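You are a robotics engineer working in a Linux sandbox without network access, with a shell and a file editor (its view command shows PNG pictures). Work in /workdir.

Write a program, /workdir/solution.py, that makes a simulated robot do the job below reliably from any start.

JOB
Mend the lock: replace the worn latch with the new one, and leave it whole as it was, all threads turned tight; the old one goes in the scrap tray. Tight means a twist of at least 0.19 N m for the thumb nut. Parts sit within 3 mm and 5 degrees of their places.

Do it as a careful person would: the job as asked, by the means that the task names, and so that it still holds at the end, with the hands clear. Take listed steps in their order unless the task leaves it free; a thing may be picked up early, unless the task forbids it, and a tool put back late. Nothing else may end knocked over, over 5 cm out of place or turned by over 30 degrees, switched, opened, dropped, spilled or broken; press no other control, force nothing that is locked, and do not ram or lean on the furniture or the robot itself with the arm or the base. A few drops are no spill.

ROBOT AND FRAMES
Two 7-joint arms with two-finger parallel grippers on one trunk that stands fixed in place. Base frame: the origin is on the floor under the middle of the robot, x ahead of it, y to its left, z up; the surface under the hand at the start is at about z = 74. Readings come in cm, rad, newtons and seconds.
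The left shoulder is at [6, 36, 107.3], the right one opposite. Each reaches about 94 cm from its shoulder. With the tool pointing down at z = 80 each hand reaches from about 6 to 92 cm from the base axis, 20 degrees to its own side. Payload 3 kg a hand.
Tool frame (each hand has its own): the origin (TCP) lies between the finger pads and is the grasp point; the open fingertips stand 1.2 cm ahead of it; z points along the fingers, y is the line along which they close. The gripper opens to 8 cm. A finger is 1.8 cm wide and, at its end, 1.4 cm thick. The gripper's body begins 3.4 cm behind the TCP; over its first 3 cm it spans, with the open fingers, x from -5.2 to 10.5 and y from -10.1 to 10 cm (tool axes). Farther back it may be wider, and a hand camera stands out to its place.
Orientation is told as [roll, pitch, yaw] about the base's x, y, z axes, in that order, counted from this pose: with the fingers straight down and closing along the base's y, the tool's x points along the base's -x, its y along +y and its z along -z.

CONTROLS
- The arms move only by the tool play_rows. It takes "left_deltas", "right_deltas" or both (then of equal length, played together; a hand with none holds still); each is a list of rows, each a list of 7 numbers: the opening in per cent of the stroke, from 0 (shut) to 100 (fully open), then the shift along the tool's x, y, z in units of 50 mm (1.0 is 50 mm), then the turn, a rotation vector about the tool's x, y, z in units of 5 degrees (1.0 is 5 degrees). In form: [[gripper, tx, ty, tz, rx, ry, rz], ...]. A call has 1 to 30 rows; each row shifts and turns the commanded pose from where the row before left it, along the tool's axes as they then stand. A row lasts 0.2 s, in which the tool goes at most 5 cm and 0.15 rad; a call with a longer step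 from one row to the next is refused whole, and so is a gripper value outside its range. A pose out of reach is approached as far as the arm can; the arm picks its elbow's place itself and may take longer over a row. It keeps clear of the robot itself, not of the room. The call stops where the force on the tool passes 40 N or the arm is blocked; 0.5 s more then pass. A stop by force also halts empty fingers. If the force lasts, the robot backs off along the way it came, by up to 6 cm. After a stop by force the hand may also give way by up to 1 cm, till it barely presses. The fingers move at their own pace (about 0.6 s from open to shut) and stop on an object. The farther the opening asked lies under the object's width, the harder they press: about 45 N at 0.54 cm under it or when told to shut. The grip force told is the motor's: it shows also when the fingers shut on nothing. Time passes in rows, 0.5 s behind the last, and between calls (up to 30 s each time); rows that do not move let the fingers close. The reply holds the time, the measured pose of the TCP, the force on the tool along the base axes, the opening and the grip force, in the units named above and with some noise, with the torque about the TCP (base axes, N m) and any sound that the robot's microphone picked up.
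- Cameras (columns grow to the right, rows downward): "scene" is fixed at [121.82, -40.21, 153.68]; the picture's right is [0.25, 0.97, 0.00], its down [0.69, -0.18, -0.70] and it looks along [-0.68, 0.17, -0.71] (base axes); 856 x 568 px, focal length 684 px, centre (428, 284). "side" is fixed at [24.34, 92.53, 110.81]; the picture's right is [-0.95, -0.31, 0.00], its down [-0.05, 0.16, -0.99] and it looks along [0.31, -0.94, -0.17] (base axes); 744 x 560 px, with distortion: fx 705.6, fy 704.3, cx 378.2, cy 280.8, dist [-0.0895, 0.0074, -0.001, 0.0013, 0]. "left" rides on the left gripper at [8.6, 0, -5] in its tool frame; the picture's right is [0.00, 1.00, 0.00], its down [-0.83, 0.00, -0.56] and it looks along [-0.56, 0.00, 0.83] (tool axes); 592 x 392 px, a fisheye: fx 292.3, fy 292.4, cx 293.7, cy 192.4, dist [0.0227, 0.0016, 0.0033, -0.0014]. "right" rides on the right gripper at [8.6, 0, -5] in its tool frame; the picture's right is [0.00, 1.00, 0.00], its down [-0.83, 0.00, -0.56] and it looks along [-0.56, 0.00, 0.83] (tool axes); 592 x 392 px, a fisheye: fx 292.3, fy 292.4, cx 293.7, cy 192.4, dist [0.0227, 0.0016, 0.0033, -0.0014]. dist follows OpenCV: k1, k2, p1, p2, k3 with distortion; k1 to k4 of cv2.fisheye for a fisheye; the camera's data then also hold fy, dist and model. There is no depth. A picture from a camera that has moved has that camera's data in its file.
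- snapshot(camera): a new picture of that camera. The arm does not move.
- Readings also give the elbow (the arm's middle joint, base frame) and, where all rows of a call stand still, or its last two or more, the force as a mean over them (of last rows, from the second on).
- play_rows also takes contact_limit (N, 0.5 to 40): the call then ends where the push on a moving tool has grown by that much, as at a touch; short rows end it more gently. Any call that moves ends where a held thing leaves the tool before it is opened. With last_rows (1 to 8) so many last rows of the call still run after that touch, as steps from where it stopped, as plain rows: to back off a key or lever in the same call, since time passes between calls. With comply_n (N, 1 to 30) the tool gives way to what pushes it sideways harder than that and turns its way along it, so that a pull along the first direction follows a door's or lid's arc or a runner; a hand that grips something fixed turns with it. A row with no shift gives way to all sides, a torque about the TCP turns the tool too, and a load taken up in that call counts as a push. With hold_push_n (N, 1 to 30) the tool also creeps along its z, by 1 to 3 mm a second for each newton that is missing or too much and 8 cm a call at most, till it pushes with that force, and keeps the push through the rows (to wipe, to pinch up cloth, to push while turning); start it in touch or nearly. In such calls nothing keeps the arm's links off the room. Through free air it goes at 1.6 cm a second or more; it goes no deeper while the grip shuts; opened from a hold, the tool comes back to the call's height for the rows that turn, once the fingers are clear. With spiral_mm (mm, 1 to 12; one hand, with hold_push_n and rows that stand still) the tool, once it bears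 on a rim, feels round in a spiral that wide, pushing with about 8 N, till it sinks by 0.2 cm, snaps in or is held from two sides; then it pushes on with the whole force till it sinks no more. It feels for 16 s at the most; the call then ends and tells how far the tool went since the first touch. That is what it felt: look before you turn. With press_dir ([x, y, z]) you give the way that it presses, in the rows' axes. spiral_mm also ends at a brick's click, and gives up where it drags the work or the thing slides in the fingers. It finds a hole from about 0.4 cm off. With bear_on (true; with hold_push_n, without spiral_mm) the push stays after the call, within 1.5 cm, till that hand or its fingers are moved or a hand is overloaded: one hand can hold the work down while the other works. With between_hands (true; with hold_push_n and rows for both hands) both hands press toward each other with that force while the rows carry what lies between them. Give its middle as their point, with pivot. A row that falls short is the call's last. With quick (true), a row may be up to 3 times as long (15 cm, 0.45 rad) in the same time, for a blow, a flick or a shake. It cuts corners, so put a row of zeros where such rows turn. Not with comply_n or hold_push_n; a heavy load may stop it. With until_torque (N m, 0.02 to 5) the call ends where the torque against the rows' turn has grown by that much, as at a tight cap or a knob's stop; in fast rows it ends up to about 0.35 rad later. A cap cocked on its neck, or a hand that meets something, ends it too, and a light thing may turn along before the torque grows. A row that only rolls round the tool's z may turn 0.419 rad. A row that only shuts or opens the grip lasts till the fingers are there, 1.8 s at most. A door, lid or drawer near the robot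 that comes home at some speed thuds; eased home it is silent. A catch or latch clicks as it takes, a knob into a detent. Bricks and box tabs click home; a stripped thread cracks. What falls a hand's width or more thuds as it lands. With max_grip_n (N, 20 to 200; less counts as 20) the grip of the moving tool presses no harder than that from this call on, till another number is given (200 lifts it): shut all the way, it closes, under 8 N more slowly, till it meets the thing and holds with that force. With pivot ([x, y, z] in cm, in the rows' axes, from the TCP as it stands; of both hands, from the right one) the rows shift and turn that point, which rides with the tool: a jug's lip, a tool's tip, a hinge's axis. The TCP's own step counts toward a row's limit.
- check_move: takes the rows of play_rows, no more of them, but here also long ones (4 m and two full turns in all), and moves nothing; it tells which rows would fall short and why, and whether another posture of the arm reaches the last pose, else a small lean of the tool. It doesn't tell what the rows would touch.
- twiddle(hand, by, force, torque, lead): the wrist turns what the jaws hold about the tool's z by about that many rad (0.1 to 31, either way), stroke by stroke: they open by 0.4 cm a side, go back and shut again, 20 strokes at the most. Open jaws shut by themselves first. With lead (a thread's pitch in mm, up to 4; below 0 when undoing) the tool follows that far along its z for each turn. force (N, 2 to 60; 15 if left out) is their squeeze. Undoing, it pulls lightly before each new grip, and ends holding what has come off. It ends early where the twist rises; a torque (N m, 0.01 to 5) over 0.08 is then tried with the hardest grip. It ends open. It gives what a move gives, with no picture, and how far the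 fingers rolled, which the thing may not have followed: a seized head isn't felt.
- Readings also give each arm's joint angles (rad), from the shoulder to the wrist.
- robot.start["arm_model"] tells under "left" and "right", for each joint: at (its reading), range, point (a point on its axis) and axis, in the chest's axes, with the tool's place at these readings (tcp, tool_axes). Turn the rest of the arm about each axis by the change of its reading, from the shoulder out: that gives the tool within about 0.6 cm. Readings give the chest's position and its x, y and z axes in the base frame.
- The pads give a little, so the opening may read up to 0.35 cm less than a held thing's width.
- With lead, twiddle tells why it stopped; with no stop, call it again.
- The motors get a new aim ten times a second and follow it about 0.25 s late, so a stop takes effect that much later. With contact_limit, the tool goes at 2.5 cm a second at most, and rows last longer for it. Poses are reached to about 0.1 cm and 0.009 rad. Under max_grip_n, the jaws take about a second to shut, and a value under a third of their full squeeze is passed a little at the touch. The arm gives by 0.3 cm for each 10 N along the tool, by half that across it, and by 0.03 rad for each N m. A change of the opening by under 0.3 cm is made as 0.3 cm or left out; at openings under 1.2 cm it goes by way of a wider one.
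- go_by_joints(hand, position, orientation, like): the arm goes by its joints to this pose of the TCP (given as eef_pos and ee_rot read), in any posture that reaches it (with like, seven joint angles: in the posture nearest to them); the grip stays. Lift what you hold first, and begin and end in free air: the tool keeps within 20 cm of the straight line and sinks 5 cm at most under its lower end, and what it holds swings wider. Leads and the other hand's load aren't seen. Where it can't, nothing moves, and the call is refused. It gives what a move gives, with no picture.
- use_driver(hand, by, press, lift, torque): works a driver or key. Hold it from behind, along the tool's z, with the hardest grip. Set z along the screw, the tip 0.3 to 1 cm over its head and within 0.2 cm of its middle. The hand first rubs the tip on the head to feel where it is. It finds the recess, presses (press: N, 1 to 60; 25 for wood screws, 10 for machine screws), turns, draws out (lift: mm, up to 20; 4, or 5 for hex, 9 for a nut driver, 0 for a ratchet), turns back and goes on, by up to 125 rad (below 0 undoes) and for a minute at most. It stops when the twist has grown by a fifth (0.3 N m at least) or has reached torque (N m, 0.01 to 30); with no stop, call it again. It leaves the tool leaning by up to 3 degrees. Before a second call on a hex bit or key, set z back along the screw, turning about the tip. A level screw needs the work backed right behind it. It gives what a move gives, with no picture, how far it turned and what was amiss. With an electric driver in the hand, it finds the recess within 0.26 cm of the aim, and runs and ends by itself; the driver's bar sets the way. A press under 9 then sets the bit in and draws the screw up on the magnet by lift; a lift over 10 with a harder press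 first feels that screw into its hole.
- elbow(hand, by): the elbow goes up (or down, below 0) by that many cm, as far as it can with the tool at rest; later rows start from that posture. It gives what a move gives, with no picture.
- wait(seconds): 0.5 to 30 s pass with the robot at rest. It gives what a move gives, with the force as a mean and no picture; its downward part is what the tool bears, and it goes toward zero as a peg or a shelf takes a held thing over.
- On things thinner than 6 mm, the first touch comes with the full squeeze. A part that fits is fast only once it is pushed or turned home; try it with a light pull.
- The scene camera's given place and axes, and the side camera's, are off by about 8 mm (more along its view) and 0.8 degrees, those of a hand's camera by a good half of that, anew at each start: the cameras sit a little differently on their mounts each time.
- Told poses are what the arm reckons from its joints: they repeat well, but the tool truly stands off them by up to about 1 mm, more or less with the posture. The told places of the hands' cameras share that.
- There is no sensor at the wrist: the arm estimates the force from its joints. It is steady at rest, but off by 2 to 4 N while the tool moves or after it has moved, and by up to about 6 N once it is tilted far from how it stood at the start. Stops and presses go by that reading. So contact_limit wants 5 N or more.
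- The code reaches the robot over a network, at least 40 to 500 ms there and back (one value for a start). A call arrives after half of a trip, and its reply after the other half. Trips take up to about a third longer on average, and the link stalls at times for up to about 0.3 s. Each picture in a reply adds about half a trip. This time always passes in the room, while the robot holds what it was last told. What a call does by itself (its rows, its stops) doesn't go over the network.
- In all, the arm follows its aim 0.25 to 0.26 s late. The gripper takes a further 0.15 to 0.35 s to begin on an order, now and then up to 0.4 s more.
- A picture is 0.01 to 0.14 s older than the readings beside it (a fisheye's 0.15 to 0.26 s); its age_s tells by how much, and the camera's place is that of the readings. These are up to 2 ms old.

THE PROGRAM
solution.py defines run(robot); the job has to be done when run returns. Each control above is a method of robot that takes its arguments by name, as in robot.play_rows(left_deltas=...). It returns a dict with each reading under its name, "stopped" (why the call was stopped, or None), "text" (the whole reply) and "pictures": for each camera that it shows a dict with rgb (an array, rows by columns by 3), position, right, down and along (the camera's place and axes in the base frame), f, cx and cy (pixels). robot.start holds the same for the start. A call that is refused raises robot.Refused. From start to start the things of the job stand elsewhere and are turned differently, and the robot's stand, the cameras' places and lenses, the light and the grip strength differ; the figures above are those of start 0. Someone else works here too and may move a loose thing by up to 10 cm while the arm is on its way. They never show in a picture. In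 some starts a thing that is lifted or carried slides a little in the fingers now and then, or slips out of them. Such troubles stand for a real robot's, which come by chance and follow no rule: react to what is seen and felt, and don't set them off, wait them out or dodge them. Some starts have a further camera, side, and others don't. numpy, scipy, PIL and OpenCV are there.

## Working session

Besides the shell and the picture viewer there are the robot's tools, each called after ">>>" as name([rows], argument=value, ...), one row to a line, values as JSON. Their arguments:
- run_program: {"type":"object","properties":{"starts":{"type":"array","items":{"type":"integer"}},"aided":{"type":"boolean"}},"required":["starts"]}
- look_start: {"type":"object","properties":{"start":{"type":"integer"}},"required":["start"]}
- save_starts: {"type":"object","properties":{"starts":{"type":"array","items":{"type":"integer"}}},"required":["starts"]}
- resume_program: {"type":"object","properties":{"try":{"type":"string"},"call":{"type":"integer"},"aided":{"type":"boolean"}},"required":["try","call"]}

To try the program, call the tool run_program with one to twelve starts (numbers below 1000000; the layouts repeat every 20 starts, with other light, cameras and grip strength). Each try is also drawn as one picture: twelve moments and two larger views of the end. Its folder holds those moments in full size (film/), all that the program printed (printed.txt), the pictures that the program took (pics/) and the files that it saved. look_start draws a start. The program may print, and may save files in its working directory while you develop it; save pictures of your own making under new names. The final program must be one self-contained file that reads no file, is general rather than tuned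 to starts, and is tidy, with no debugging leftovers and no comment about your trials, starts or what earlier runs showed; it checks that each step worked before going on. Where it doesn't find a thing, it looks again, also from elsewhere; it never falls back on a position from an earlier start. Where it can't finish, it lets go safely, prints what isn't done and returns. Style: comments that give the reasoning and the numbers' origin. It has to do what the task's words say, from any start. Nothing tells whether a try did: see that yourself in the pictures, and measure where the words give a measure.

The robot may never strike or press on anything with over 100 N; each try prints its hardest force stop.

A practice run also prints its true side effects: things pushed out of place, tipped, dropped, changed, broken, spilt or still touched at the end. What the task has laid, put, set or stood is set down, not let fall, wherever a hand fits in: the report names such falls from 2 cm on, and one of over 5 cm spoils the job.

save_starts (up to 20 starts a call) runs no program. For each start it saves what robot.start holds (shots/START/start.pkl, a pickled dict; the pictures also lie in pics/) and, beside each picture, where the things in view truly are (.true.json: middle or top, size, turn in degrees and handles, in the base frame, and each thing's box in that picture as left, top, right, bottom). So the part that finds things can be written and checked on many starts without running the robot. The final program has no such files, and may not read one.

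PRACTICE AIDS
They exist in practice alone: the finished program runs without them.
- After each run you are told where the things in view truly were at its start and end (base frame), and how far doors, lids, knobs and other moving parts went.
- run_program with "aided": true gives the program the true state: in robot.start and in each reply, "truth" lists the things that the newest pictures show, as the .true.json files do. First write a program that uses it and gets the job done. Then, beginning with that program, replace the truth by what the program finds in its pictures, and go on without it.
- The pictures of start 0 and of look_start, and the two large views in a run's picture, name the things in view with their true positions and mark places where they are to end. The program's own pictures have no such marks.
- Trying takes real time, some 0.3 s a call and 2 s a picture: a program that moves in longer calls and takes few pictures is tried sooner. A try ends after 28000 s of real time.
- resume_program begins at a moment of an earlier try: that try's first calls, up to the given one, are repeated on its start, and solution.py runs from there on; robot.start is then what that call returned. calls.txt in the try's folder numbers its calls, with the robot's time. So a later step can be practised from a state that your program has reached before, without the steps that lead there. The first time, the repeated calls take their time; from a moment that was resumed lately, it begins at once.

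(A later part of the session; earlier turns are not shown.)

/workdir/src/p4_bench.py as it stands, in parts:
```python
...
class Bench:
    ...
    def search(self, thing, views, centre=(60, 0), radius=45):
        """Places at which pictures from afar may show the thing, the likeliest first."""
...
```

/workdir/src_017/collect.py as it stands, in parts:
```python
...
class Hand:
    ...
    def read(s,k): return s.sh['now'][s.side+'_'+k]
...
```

View /workdir/v/a.png

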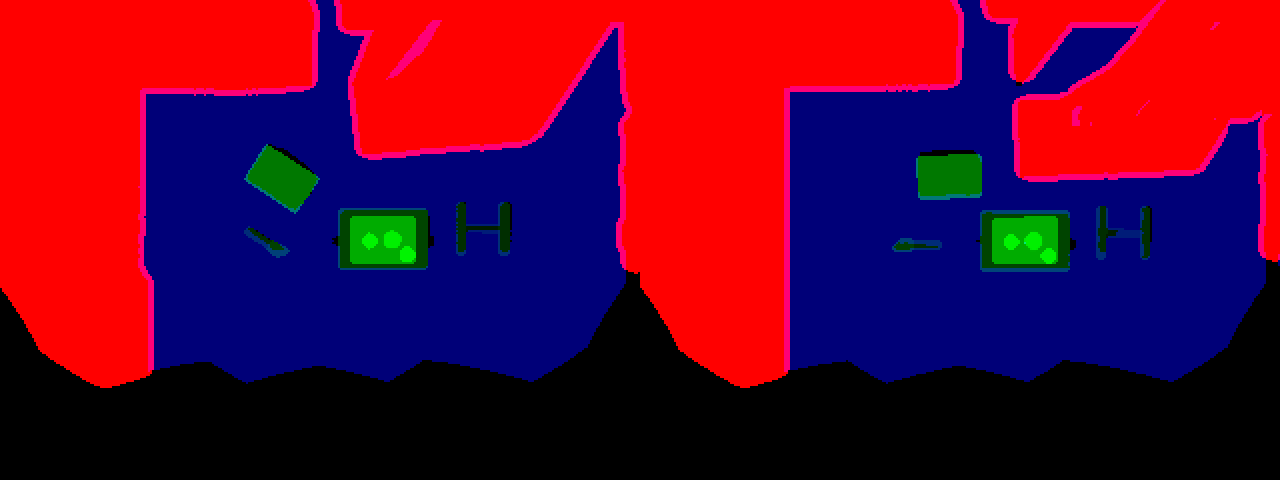

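```bash
cd /workdir && cat > ev.py <<'E'
# after each DROP: truth and what the finder concluded
import sys,re,glob,numpy as np
key={'thumb nut':'thumb','cover':'lock ','worn latch':'worn ','new latch':'new l'}
for d in sorted(glob.glob('runs/%s_*'%sys.argv[1])):
    L=open(d+'/log.txt').read().split('\n');pend=None
    for i,l in enumerate(L):
        m=re.search(r'TROUBLE (?:in let_go )?the (.*) slipped',l)
        if m: pend=m.group(1);looks=0;last='';t0=l[:6]
        if not pend: continue
        if 'LOOK' in l: looks+=1;tl=l
        if re.search(r'(expected|searched) '+pend+' [(N]',l): last=l[9:].strip().replace(pend+' ','');fl=L[i+1].split()[-1] if 'flat' in L[i+1] else ''
        if last and re.search(r'plan|stand up|STEP|lock_in|TROUBLE',l) and not m:
            tr=re.findall(key[pend]+r'(\[[^]]*\]) y(\S+) t(\S+)',tl);k=re.search(r'LOOK (\d+)',tl).group(1)
            xy=re.search(r'\(([-\d.]+) ([-\d.]+)',last)
            if xy and tr: tr=[min(tr,key=lambda t:np.hypot(*(np.array(eval(t[0])[:2])-[float(xy.group(1)),float(xy.group(2))])))]
            print(d[-7:],t0,pend[:5],'L'+k,'n%d'%looks,*['%s y%s t%s'%t for t in tr],'|',last,fl);pend=None
E
python3 ev.py 018; grep -h "work in" runs/018_*/log.txt | awk '{printf "%s ",$4}'; echo; grep -h SLID runs/018_*/log.txt | cut -c1-150
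```

```text
start11  645.1 new l L63 n4 [58.0, 9.8, 74.8] y78.0 t0 | expected (57.98 9.82 74.07 y78.7 t0.9) 0.852 0.816
start11  701.1 new l L69 n4 [45.2, 1.6, 74.8] y-55.0 t0 | expected (45.15 1.61 74.01 y-54.7 t1.4) 0.918 0.918
start11  856.2 thumb L86 n4 [53.9, -3.4, 75.3] y180.0 t90 | expected (54.72 -3.42 75.22 y-94.7 t91.0) 0.8 0.157
start11  905.3 thumb L89 n2 [46.9, -1.4, 75.3] y200.0 t90 | searched (47.74 -1.10 75.28 y-74.1 t91.2) 0.828 0.131
start11  978.6 thumb L98 n4 [52.5, 0.0, 74.9] y169.0 t180 | expected (52.47 0.04 75.79 y-0.1 t178.9) 0.803 0.375
start11 1272.7 thumb L113 n2 [47.1, -16.1, 74.9] y-23.0 t0 | searched (46.93 -16.12 73.95 y0.3 t2.8) 0.836 0.883
start11 1303.5 thumb L116 n2 [47.2, -16.0, 74.9] y-17.0 t0 | searched (47.03 -16.04 73.89 y-0.1 t2.2) 0.836 0.914
start12  351.1 thumb L19 n2 [42.0, -24.7, 74.9] y-88.0 t0 | expected (41.91 -24.72 73.96 y17.6 t2.2) 0.883 0.93
start13  607.2 worn  L64 n6 [60.2, 4.9, 74.8] y15.0 t0 | expected (60.13 4.95 74.09 y14.2 t0.6) 0.828 0.815
start13  842.1 thumb L90 n4 [44.3, -12.0, 74.9] y11.0 t0 | expected (44.21 -11.97 74.01 y1.5 t2.2) 0.883 0.914
start13  886.5 thumb L95 n4 [48.8, -10.7, 74.9] y78.0 t0 | expected (48.81 -10.67 73.99 y-0.6 t0.5) 0.938 0.945
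start13  930.4 thumb L100 n4 [43.4, -7.7, 75.1] y73.0 t51 | expected (43.78 -7.04 74.61 y-8.5 t53.6) 0.904 0.183
start15  164.9 thumb L13 n2 [54.3, -12.7, 79.2] y102.0 t0 | searched (54.39 -12.71 78.37 y0.5 t2.3) 0.781 0.742
start15  337.2 thumb L24 n4 [49.6, -22.1, 74.9] y67.0 t0 | expected (49.72 -22.14 73.96 y0.3 t2.5) 0.82 0.805
start16  178.3 thumb L14 n3 [58.6, -7.6, 79.8] y142.0 t0 | expected (58.61 -7.52 78.98 y-142.4 t1.7) 0.809 0.406
start16  931.9 thumb L79 n4 [45.4, -16.1, 74.9] y-6.0 t0 | expected (45.41 -15.93 74.01 y0.9 t1.4) 0.93 0.922
start16  978.4 thumb L84 n4 [44.3, -16.7, 75.1] y151.0 t51 | expected (45.03 -16.64 74.54 y-35.8 t49.8) 0.896 0.243
start16 1071.9 thumb L93 n4 [45.3, -17.0, 74.9] y-18.0 t0 | expected (45.37 -16.88 74.05 y-0.6 t1.7) 0.938 0.945
start17  210.2 thumb L15 n4 [47.2, -7.5, 74.9] y6.0 t180 | expected (47.19 -7.51 75.80 y0.1 t179.7) 0.831 0.352
start17  308.3 thumb L24 n4 [43.6, -6.9, 74.9] y185.0 t180 | expected (43.53 -6.93 75.77 y1.7 t179.1) 0.851 0.359
start17  360.5 thumb L29 n4 [41.7, -6.9, 74.9] y198.0 t180 | expected (41.66 -6.88 75.76 y-0.5 t179.5) 0.882 0.383
start17  953.3 cover L83 n2 [62.0, -35.5, 76.2] y0.0 t0 | expected (61.95 -35.44 75.20 y-0.0 t0.2) 0.922 0.918
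start17  988.0 cover L88 n4 [63.4, -27.0, 77.1] y-27.0 t13 | expected (63.38 -26.74 76.15 y-25.6 t12.6) 0.918 0.255
start17 1107.9 thumb L101 n4 [51.0, 2.5, 74.9] y260.0 t180 | expected (50.94 2.45 75.84 y1.1 t178.7) 0.817 0.375
start18  176.9 thumb L15 n4 [48.9, -11.4, 74.9] y48.0 t0 | expected (48.87 -11.37 74.00 y-0.1 t0.3) 0.93 0.93
start18  384.2 cover L32 n6 [60.7, -22.2, 77.6] y0.0 t21 | expected (60.74 -21.86 76.75 y0.2 t21.1) 0.886 0.271
start18  590.6 worn  L62 n6 [60.8, 14.6, 74.8] y39.0 t0 | expected (60.83 14.63 74.10 y39.0 t0.8) 0.864 0.861
start18  709.7 new l L75 n4 [41.2, 0.1, 74.8] y-84.0 t0 | expected (41.24 0.10 74.03 y-83.9 t0.6) 0.935 0.946
start18  850.4 thumb L92 n4 [44.5, -15.2, 75.3] y147.0 t90 | expected (45.23 -15.68 75.28 y60.5 t90.9) 0.882 0.097
start18  968.9 thumb L106 n6 [45.3, -30.5, 74.9] y18.0 t180 | expected (45.24 -30.53 75.84 y1.2 t179.5) 0.824 0.359
start18 1071.6 thumb L115 n4 [39.4, -37.9, 75.3] y-60.0 t90 | expected (39.78 -38.69 75.34 y30.2 t91.2) 0.891 0.08
start19  192.1 thumb L15 n4 [55.5, -8.2, 79.2] y119.0 t0 | expected (55.51 -8.13 78.33 y-0.4 t0.2) 0.867 0.875
start19  398.4 thumb L26 n4 [41.3, -17.3, 74.9] y-54.0 t180 | expected (41.29 -17.21 75.73 y0.5 t179.2) 0.829 0.359
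start19  949.6 thumb L96 n4 [47.5, -5.6, 74.9] y-74.0 t180 | expected (47.52 -5.50 75.74 y-1.2 t179.3) 0.838 0.352
1.761 1.211 0.011 0.008 0.66 0.687 1.63 1.268 1.209 0.003 0.058 0.598 0.577 -0.012 0.057 0.592 0.627 0.076 0.034 0.619 0.672 0.032 0.016 0.602 0.565 0.033 -0.024 0.598 0.583 
 694.6    grip new latch (66.11 -2.22 80.65 y0.4 t35.7) change [-0.02 0.00 -0.05 | -0.0 -36.1 0.0] support 0.71 0.76 SLID
 938.2    grip thumb nut (40.67 1.96 76.91 y-10.8 t8.8) change [0.01 0.00 0.04 | -0.0 14.1 0.0] support 0.65 0.77 SLID
1024.2    grip thumb nut (41.67 -22.18 76.82 y-39.0 t39.4) change [0.02 0.00 0.09 | -0.0 -33.9 -0.0] support 0.62 0.64 SLID
 823.8    grip worn latch (72.28 16.57 78.62 y35.6 t0.9) change [-0.01 0.02 0.37 | -0.0 0.8 0.5] support 0.64 0.71 SLID
1096.0    grip thumb nut (58.20 -7.93 81.50 y-142.6 t18.8) change [-0.09 0.01 -0.03 | -0.1 -18.3 -0.0] support 0.20 0.57 SLID
```

```bash
cd /workdir && wc -l src/*.py && cat src/p0_doc.py src/p1_geometry.py src/p2_vision.py
```

```text
   68 src/collect.py
   26 src/dbg.py
    2 src/p0_doc.py
  264 src/p1_geometry.py
  209 src/p2_vision.py
  181 src/p3_hand.py
  175 src/p4_bench.py
  338 src/p5_handling.py
  345 src/p6_job.py
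 1608 total
"""Mends a rim lock."""

import itertools

import cv2
import numpy as np
from numpy.linalg import inv, norm
from scipy.ndimage import distance_transform_edt, gaussian_filter1d, map_coordinates, maximum_filter1d
from scipy.spatial.transform import Rotation

# ---------------------------------------------------------------------------
# Poses: 4x4 matrices, in cm and rad
# ---------------------------------------------------------------------------

TABLE = 74.0                        # height of the table top, as told
DOWN = np.diag([-1.0, 1.0, -1.0])   # the tool's axes at roll = pitch = yaw = 0


def pose(position=(0, 0, 0), axes=np.eye(3)):
    T = np.eye(4)
    T[:3, :3], T[:3, 3] = axes, position
    return T


def screw(x=0, y=0, z=0, rx=0, ry=0, rz=0):
    """The pose made of a shift and a rotation vector."""
    return pose((x, y, z), Rotation.from_rotvec([rx, ry, rz]).as_matrix())


def put(T, points):
    return np.asarray(points, float) @ T[:3, :3].T + T[:3, 3]


def raised(T, height):
    return screw(z=height) @ T


def backed(tool, distance):
    return tool @ screw(z=-distance)


def about(point, T):
    """The motion T, made about a point instead of the origin."""
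    return pose(point) @ T @ inv(pose(point))


def tilt(T):
    return np.arccos(np.clip(T[2, 2], -1, 1))


def heading(T):
    """The yaw of a thing's y axis, which stays level when a latch rolls over."""
    return np.arctan2(-T[0, 1], T[1, 1])


def wrap(angle):
    return (angle + np.pi) % (2 * np.pi) - np.pi


def gap(A, B):
    """Distance and angle between two poses."""
    D = inv(A) @ B
    return norm(D[:3, 3]), Rotation.from_matrix(D[:3, :3]).magnitude()


def tool_pose(position, yaw, lean=(0, 0)):
    """Fingers down, turned by yaw, then tipped by a level rotation vector."""
    turn = Rotation.from_rotvec([*lean, 0]) * Rotation.from_rotvec([0, 0, yaw])
    return pose(position, turn.as_matrix() @ DOWN)


def attitude(T):
    """Yaw and lean of a tool pose: the inverse of tool_pose."""
    turn = Rotation.from_matrix(T[:3, :3] @ DOWN)
    yaw = wrap(2 * np.arctan2(*turn.as_quat()[2:]))
    return yaw, (turn * Rotation.from_rotvec([0, 0, -yaw])).as_rotvec()[:2]


def ramp(x, zero, one):
    return np.clip((x - zero) / (one - zero), 0, 1)


# ---------------------------------------------------------------------------
# Shapes
# ---------------------------------------------------------------------------

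def rect(x0, x1, y0, y1):
    return np.array([[x0, y0], [x1, y0], [x1, y1], [x0, y1]], float)


def box(half_x, half_y):
    return rect(-half_x, half_x, -half_y, half_y)


def oval(centre, a, b=None, corners=24):
    t = np.arange(corners) * 2 * np.pi / corners
    return np.c_[a * np.cos(t), (b or a) * np.sin(t)] + centre


def grid(xs, ys):
    return np.array(list(itertools.product(xs, ys)), float)


def along(outline, spacing, least=1):
    """Evenly spread points on a closed outline, and the side that each lies on."""
    points, sides = [], []
    for i, (a, b) in enumerate(zip(outline, np.roll(outline, -1, 0))):
        count = max(least, int(norm(b - a) / spacing))
        points += [a + (b - a) * (k + 0.5) / count for k in range(count)]
        sides += [i] * count
    return np.array(points), np.array(sides)


class Prism:
    """A convex, counter-clockwise outline drawn up from z0 to z1.

    `edges` names those that show in pictures: t the top rim, b the bottom rim, and, only
    where they bound the silhouette, T the top rim and V the uprights. With z0 = z1 it
    is a mark on a surface and hides nothing.
    """

    def __init__(self, outline, z0, z1, edges="tbV"):
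        self.outline, self.z0, self.z1 = np.asarray(outline, float), z0, z1
        a, up = self.outline, np.array([0.0, 0.0, 1.0])
        run = np.roll(a, -1, 0) - a
        run = np.c_[run / norm(run, axis=1)[:, None], np.zeros(len(a))]
        out = np.cross(run, up)
        self.normals = np.vstack([out, up, -up])
        self.offsets = np.r_[(out[:, :2] * a).sum(1), z1, -z0]
        self.corners = np.array([[*xy, z] for xy in a for z in (z0, z1)])
        # One row a sample: place, direction, the normals of the two faces that meet
        # there, and whether it counts only as silhouette.
        rows = []
        for p, i in zip(*along(a, 0.3, least=6 if len(a) < 8 else 1)):   # short ends count too
            if "t" in edges.lower():
                rows.append([*p, z1, *run[i], *up, *(out[i] if z1 > z0 else up), "T" in edges])
            if "b" in edges:
                rows.append([*p, z0, *run[i], *-up, *out[i], False])
        if "V" in edges:
            for i, z in itertools.product(range(len(a)), np.arange(z0 + 0.15, z1 - 0.05, 0.3)):
                rows.append([*a[i], z, *up, *out[i], *out[i - 1], True])
        self.samples = np.array(rows, float).reshape(-1, 13)

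    def hides(self, eye, points):
        """Which sight lines from the eye to the points pass through the body."""
        if self.z1 == self.z0:
            return np.zeros(len(points), bool)
        rays = points - eye
        slope = rays @ self.normals.T
        with np.errstate(divide="ignore", invalid="ignore"):
            cut = (self.offsets - self.normals @ eye) / slope
        enter = np.where(slope < 0, cut, 0).max(1)
        leave = np.where(slope > 0, cut, 1).min(1)
        return (leave - enter) * norm(rays, axis=1) > 0.03


class Shape:
    """A rigid thing: its prisms, and a pattern by which a picture is searched for it.

    The pattern lists (colour, height, points): places that should have that colour. Its
    first entry lies inside the thing, and so holds however the thing is turned.
    `tumbles` are turns from which a fit finds any way in which it can come to lie.
    """

    def __init__(self, prisms, pattern=(), tumbles=()):
        self.prisms, self.pattern = prisms, pattern
        self.samples = np.vstack([p.samples for p in prisms])
        self.corners = np.vstack([p.corners for p in prisms])
        self.centre = (self.corners.min(0) + self.corners.max(0)) / 2
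        self.tumbles = [about(self.centre, turn) for turn in (screw(), *tumbles)]

    def underside(self, T):
        return put(T, self.corners)[:, 2].min()

    def resting(self, T, level):
        return raised(T, level - self.underside(T))

    def edges_seen_from(self, eye):
        S = self.samples
        first, second = (((eye - S[:, :3]) * S[:, k:k + 3]).sum(1) > 0 for k in (6, 9))
        S = S[np.where(S[:, 12] > 0, first != second, first | second)]
        for prism in self.prisms:
            S = S[~prism.hides(eye, S[:, :3])]
        return S[:, :3], S[:, 3:6]


# The sizes below are the parts' own, measured in close pictures. The lock's frame lies
# on the table under the middle of its case, with y toward the latch's head.
CASE = box(5.17, 7.47)
CASE_TOP, COVER_TOP = 4.0, 4.3
STUDS = ((-0.4, 3.37), (-3.8, -6.02))
STUD_TOP = 5.5
BOSS, KEYHOLE = (-0.09, -2.24), (-3.3, 0.37)
LATCH_SEAT = screw(2.2, 3.2, 2.2)
NUT_HEIGHT, NUT_RIM, PITCH = 1.8, 1.24, 0.1   # NUT_RIM: the height of its rim's middle


def cover_fittings(z):
    """The keyhole plate and the knob's boss on a cover whose top lies at z."""
    return [Prism(oval(KEYHOLE, 1.52, 1.03), z, z, "t"),
            Prism(oval(BOSS, 1.81), z, z + 0.1, "t"),
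            Prism(oval(BOSS, 1.3), z, z + 1.7, ""),
            Prism(oval(BOSS, 1.48), z + 1.35, z + 1.55, "T"),
            Prism(oval(BOSS, 0.86), z + 1.7, z + 1.7, "t")]


def nut_prisms(centre, z):
    """A thumb nut that stands at z: hub, knurled rim, top face, and both ends of its hole."""
    top = z + NUT_HEIGHT
    return [Prism(oval(centre, 0.83), z, z + 0.72, "bV"),
            Prism(oval(centre, 1.26), z + 0.72, top - 0.05, "TbV"),
            Prism(oval(centre, 1.22), top - 0.05, top, "t"),
            Prism(oval(centre, 0.31, corners=10), top, top, "t"),
            Prism(oval(centre, 0.29, corners=10), z, z, "b")]


def latch_shape(colour, on_head):
    """A latch lies along y, its bevelled head toward +y; head and stem share a flat underside."""
    around = [grid((-1.6, 1.6), (-5, -3, -1)), grid((-2.4, 2.4), (2, 4))]
    return Shape(
        [Prism([[-0.98, 1.53], [0.98, 1.53], [0.98, 4.11], [-0.6, 5.5], [-0.98, 5.5]], 0, 1.62),
         Prism(rect(-0.49, 0.49, -5.5, 1.53), 0, 1.11)],
        [(colour, 0.7, np.vstack([grid([0], np.arange(-5, 1)), *on_head])),
         ("not " + colour, 0.7, np.vstack(around)),
         ("not " + colour, 0.7, grid((-0.5, 0.5), (-6.7, 6.7)))],
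        [screw(rz=flip) @ screw(rx=pitch) @ screw(ry=roll * np.pi / 2)
         for flip in (0, np.pi) for pitch in (0, 0.25, -0.25) for roll in range(4)][1:])


BLOCK = Prism(box(7.0, 10.5), 0, 1.7, "TbV")
PLAIN_COVER = np.array([[3, -5], [3.5, 0], [3.5, 5], [1.5, -6], [0, 6.5], [-3.8, 5.5], [-3.8, -2.7]])
STUD_PRISMS = [Prism(oval(stud, 0.3, corners=8), CASE_TOP, STUD_TOP, "") for stud in STUDS]
CLOSED_LOCK = Shape([BLOCK, Prism(CASE, 1.7, COVER_TOP, "TbV"), *cover_fittings(COVER_TOP), *STUD_PRISMS])
WHOLE_LOCK = Shape(
    [*CLOSED_LOCK.prisms, *nut_prisms(STUDS[0], COVER_TOP), *nut_prisms(STUDS[1], COVER_TOP)],
    [("yellow", 1.7, along(box(6.3, 9.5), 4)[0]),
     ("pale", COVER_TOP, PLAIN_COVER),
     ("yellow", 5.0, np.array([*STUDS, BOSS, KEYHOLE])),
     ("table", 0, along(box(9.5, 14), 6)[0])])
OPEN_LOCK = Shape([BLOCK, Prism(CASE, 1.7, CASE_TOP, "TbV"), *STUD_PRISMS])
COVER = Shape(
    [Prism(CASE, 0, 0.3, "Tb"), *cover_fittings(0.3),
     *(Prism(oval(stud, 0.35, corners=10), 0.3, 0.3, "t") for stud in STUDS)],
    [("pale", 0.3, np.vstack([PLAIN_COVER, along(box(4.6, 6.9), 4)[0]])),
     ("yellow", 0.3, grid((-1, 0, 1), (-0.7, 0.7)) + KEYHOLE),
     ("yellow", 1.0, oval(BOSS, 1.25, corners=6))],
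    [screw(rx=x, ry=y) for x, y in oval((0, 0), 0.22, corners=6)])
NUT = Shape(
    nut_prisms((0, 0), 0),
    [("brass", 1.0, oval((0, 0), 0.8, corners=8)),
     ("not brass", 1.0, oval((0, 0), 2.3, corners=12))],
    [screw(rx=np.pi), *(screw(rx=x, ry=y) for x, y in oval((0, 0), 1.35, corners=10))])
NEW_LATCH = latch_shape("brass", [grid((-0.6, 0.6), (2, 3, 4))])
WORN_LATCH = latch_shape("rust", [grid([0], (3.8, 4.4))])   # crud hides most of its head
REST_TOP = 1.15
REST = Shape(
    [Prism(rect(-5.95, 5.95, 4.8, 6), 0, REST_TOP), Prism(rect(-5.95, 5.95, -6, -4.8), 0, REST_TOP),
     Prism(box(0.35, 4.8), 0, 0.7, "Tb")],
    [("yellow", 0.7, grid((-5.3, -3, 0, 3, 5.3), (-5.4, 5.4))),
     ("yellow", 0.4, grid([0], (-3, 0, 3))),
     ("table", 0, np.vstack([grid((-4, 4), (-2.5, 0, 2.5, -8, 8)), grid((-7.5, 7.5), (-5.4, 5.4))]))])
TRAY_INSIDE, TRAY_FLOOR, TRAY_TOP = (4.5, 7.0), 0.4, 3.0
TRAY = Shape(
    [Prism(box(4.75, 7.36), 0, 0.4, "b"), Prism(box(4.87, 7.36), 2.7, TRAY_TOP, "T")],
    [("red", 2.5, np.vstack([along(box(4.2, 6.7), 2.5)[0], grid((-2, 2), (-3, 3))])),
     ("not red", 2.5, along(box(6.3, 8.8), 2.5)[0])])


# ---------------------------------------------------------------------------
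# Seeing with the hand cameras
# ---------------------------------------------------------------------------

# A hand camera's nominal pose in its tool's frame, from the robot's description.
NOMINAL_MOUNT = pose((8.6, 0, -5), np.array([[0, -0.8266, -0.5628], [1, 0, 0], [0, -0.5628, 0.8266]]))

UNSEEN = 0.6   # a colour out of sight: a half hidden thing is still tried, a blank is not


class Camera:
    """What is learnt about one hand's camera: its true mount and its colour of the table."""

    def __init__(self):
        self.mount = NOMINAL_MOUNT
        self.table_colour = None
        self.calibrated = False


class View:
    """One picture, with the tool's pose and the jaws' opening when it was taken."""

    def __init__(self, camera, picture, tool, width):
        self.camera, self.picture, self.tool = camera, picture, tool
        rgb = np.asarray(picture["rgb"], np.float32)
        # The square root evens out the contrast of edges between dark and bright parts.
        self.image = cv2.GaussianBlur(np.sqrt(rgb / 255), (0, 0), 0.7)
        self.colours = self._classify(cv2.GaussianBlur(rgb, (0, 0), 0.8))
        # What the hand itself hides: pads, fingers and body, each a little too large.
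        hand = [Prism(box(3.6, 10.5), -12, -3.2, "")]
        for side in (-1, 1):
            pad = sorted(side * (width / 2 + np.array([-0.15, 1.8])))
            finger = sorted(side * (width / 2 + np.array([0, 3.5])))
            hand += [Prism(rect(-1.2, 1.2, *pad), -1.1, 1.4, ""),
                     Prism(rect(-1.6, 1.6, *finger), -5, -0.6, "")]
        self.screens = [(np.eye(4), hand)]   # pose in the tool's frame, and prisms

    def _classify(self, rgb):
        """Soft colour classes. Log ratios to the table's colour cancel cast and shade."""
        logs = np.log(rgb + 6)
        if self.camera.table_colour is None:
            # A camera's first picture is an overview, whose upper half is mostly table.
            h, w = logs.shape[:2]
            self.camera.table_colour = np.median(logs[:h // 2, w // 6:-w // 6], (0, 1))
        r, g, b = np.moveaxis(logs - self.camera.table_colour, 2, 0)
        warmth = r - b   # about 0.35 for paper and black lacquer, over 1 for wood and brass
        redness = r + b - 2 * g   # about -0.7 for brass, -0.25 for wood, 0 for rust, 0.6 for the tray
        glare = ramp(rgb[..., 1], 238, 250)   # brass that mirrors a lamp turns white
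        red = ramp(redness, 0.25, 0.5) * ramp(warmth, 0.45, 0.8)
        yellow = np.maximum(ramp(warmth, 0.45, 0.8), glare) * (1 - red)
        table = ramp(warmth, 0.3, 0.1) * ramp(g, -1.1, -0.8) * (1 - glare)
        # Brass fades toward white well before the glare is full.
        brass = np.maximum(ramp(redness, -0.3, -0.45), ramp(rgb[..., 0], 235, 250))
        colours = {"table": table, "yellow": yellow, "red": red,
                   "brass": yellow * brass,
                   "rust": yellow * ramp(redness, -0.2, -0.1) * (1 - brass),
                   "pale": np.clip(1 - table - yellow - red, 0, 1)}
        return {**colours, **{"not " + name: 1 - share for name, share in colours.items()}}

    @property
    def eye(self):
        return self.tool @ self.camera.mount

    def project(self, points):
        """Pixels of points given in the camera's frame (OpenCV's fisheye model)."""
        p = self.picture
        radius = np.hypot(points[:, 0], points[:, 1]) + 1e-12
        angle = np.arctan2(radius, points[:, 2])
        scale = angle * np.polyval([*p["dist"][::-1], 1], angle ** 2) / radius
        return points[:, :2] * scale[:, None] * (p["f"], p["fy"]) + (p["cx"], p["cy"])

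    def shows(self, points):
        """Which points of the camera's frame lie in the picture and clear of the hand."""
        size = np.array(self.image.shape[1::-1])
        off = self.project(points) - size / 2
        # The lens's circle cuts off the picture's corners.
        seen = (abs(off) < size / 2 - 5).all(1) & (norm(off, axis=1) < 0.53 * size[0])
        for place, prisms in self.screens:
            eye = inv(place) @ self.camera.mount
            for prism in prisms:
                seen[seen] = ~prism.hides(eye[:3, 3], put(eye, points[seen]))
        return seen

    def colour_at(self, colour, points, unseen=UNSEEN):
        points = put(inv(self.eye), points)
        values = map_coordinates(self.colours[colour], self.project(points).T[::-1], order=1)
        return np.where(self.shows(points), values, unseen).astype(np.float32)

    def plan(self, colour, xs, ys, z, unseen=UNSEEN):
        """A colour class as a map from above, for things at the height z."""
        x, y = np.meshgrid(xs, ys, indexing="ij")
        return self.colour_at(colour, np.c_[x.ravel(), y.ravel(), np.full(x.size, z)], unseen).reshape(x.shape)

    def resemblance(self, pattern, T):
        """How well a pattern fits at a pose, from 0 to 1."""
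        return np.prod([self.colour_at(colour, put(T, np.c_[points, np.full(len(points), z)])).mean()
                        for colour, z, points in pattern])

    def edge_offsets(self, pixels, normals, reach):
        """How far along each normal the likeliest edge lies, in pixels, and its strength."""
        steps = np.arange(-reach - 2, reach + 2.01, 0.5)
        line = pixels[:, None] + normals[:, None] * steps[:, None]
        aside = normals[:, None, ::-1] * (-1.5, 1.5)   # three parallel lines tame the grain
        profile = sum(np.stack([map_coordinates(self.image[..., c], (q[..., 1], q[..., 0]),
                                                order=1, mode="nearest") for c in range(3)], -1)
                      for q in (line - aside, line, line + aside)) / 3
        slope = 2 * norm(gaussian_filter1d(profile, 1.2, axis=1, order=1), axis=2)
        mid, near = slope[:, 1:-1], steps[1:-1]
        peak = (mid >= slope[:, :-2]) & (mid > slope[:, 2:]) & (abs(near) <= reach)
        merit = np.sqrt(mid) * peak * np.exp(-0.5 * (near / (0.7 * reach)) ** 2)
        k = merit.argmax(1) + 1
        a, b, c = (slope[np.arange(len(k)), k + j] for j in (-1, 0, 1))
        offsets = steps[k] + 0.5 * np.clip(0.5 * (a - c) / (a - 2 * b + c - 1e-9), -1, 1)
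        return offsets, b * peak.any(1)


def spot(views, shape, level, centre, radius, most):
    """Rough upright poses at which the shape's pattern fits on a level, the best first."""
    cell = max(0.25, radius / 130)
    n = int(radius / cell)
    rim = int(max(norm(p, axis=1).max() for _, _, p in shape.pattern) / cell) + 1
    ticks = cell * np.arange(-n - rim, n + rim + 1)
    xs, ys = centre[0] + ticks, centre[1] + ticks
    maps = [np.mean([view.plan(colour, xs, ys, level + z) for view in views], 0)
            for colour, z, _ in shape.pattern]
    best, best_yaw = np.zeros((2, 2 * n + 1, 2 * n + 1), np.float32)
    for yaw in np.radians(np.arange(0, 1 if shape is NUT else 360, 6)):
        turn = screw(rz=yaw)[:2, :2]
        score = 1
        for plan, (_, _, points) in zip(maps, shape.pattern):
            cells = np.rint(points @ turn.T / cell).astype(int) + rim
            score = score * sum(plan[i:i + 2 * n + 1, j:j + 2 * n + 1] for i, j in cells) / len(cells)
        best_yaw[score > best] = yaw
        best = np.maximum(best, score)
    found = []
    while len(found) < most and best.max() > 0.3:
        i, j = np.unravel_index(best.argmax(), best.shape)
        found.append((best[i, j], screw(xs[i + rim], ys[j + rim], level, rz=best_yaw[i, j])))
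        cv2.circle(best, (int(j), int(i)), int(0.6 * rim), 0, -1)
    return found


# How far a guess may be off along x, y, z and about these axes.
PINNED = (0.1, 0.1, 0.04, 0.003, 0.003, 0.008)
ON_A_LEVEL = (1, 1, 0.04, 0.003, 0.003, 0.2)
ANYHOW = (1, 1, 1, 0.2, 0.2, 0.2)
# How far edges are sought in each round of a fit, in pixels.
NEAR, WIDE = (8, 5, 3, 2, 2), (16, 12, 8, 5, 3, 2, 2)


def fit(views, shape, guess, spread, reaches, frame=None, calibrate=False):
    """The pose at which the shape's edges lie on those of the pictures, and its support:
    the share of the visible edge samples that have a clear edge within a pixel.

    The spread refers to `frame`, or else to the base's axes at the shape's centre.
    With `calibrate` the camera's mount is solved for as well, and each view may be off
    by a fraction of a millimetre, as told poses are.
    """
    if frame is None:
        frame = pose(put(guess, shape.centre))
    in_frame = inv(frame) @ guess
    sigma = np.array(spread, float)
    if calibrate:
        sigma = np.r_[sigma, [0.6] * 3, [0.012] * 3, [0.03] * 3 * len(views)]
    x = np.zeros(len(sigma))

    def to_cameras(x):
        eyes = [view.eye for view in views]
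        if calibrate:
            eyes = [pose(shift) @ eye @ screw(*x[6:12])
                    for eye, shift in zip(eyes, x[12:].reshape(-1, 3))]
        return [inv(eye) @ frame @ screw(*x[:6]) @ in_frame for eye in eyes]

    def residuals(x):
        return np.concatenate([((view.project(put(T, points)) - edge) * normals).sum(1)
                               for view, T, (points, edge, normals) in zip(views, to_cameras(x), matches)])

    for reach in reaches:
        matches, strengths = [], []
        for view, T in zip(views, to_cameras(x)):
            points, runs = shape.edges_seen_from(inv(T)[:3, 3])
            seen = view.shows(put(T, points))
            points, runs = points[seen], runs[seen]
            pixels = view.project(put(T, points))
            run = view.project(put(T, points + 0.01 * runs)) - pixels
            normals = run[:, ::-1] * (1, -1) / (norm(run, axis=1)[:, None] + 1e-12)
            offsets, strength = view.edge_offsets(pixels, normals, reach)
            matches.append((points, pixels + normals * offsets[:, None], normals))
            strengths.append(strength)
        trust = ramp(np.concatenate(strengths), 0.008, 0.038)   # the grain alone gives 0.008
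        if len(trust) < 12:
            return guess, 0.0
        r0 = residuals(x)
        J = np.stack([residuals(x + step) - r0 for step in 1e-4 * np.eye(len(x))], 1) / 1e-4
        dx = np.zeros(len(x))
        for round_ in range(8):   # reweighted least squares, ever harder on stray matches
            r = r0 + J @ dx
            w = trust / 4 / (1 + (r / max(0.5, reach / 4)) ** 2) ** (1 if round_ < 3 else 2)
            dx -= np.linalg.solve(J.T @ (J * w[:, None]) + np.diag(sigma ** -2),
                                  J.T @ (w * r) + (x + dx) / sigma ** 2)
        x = x + dx
    support = np.mean((abs(residuals(x)) < 1) & (trust > 0.2))
    fit.last = (views, matches, to_cameras(x), (abs(residuals(x)) < 1) & (trust > 0.2), x)  #DBG
    if calibrate:
        camera = views[0].camera
        camera.mount = camera.mount @ screw(*x[6:12])
    return frame @ screw(*x[:6]) @ in_frame, support
```

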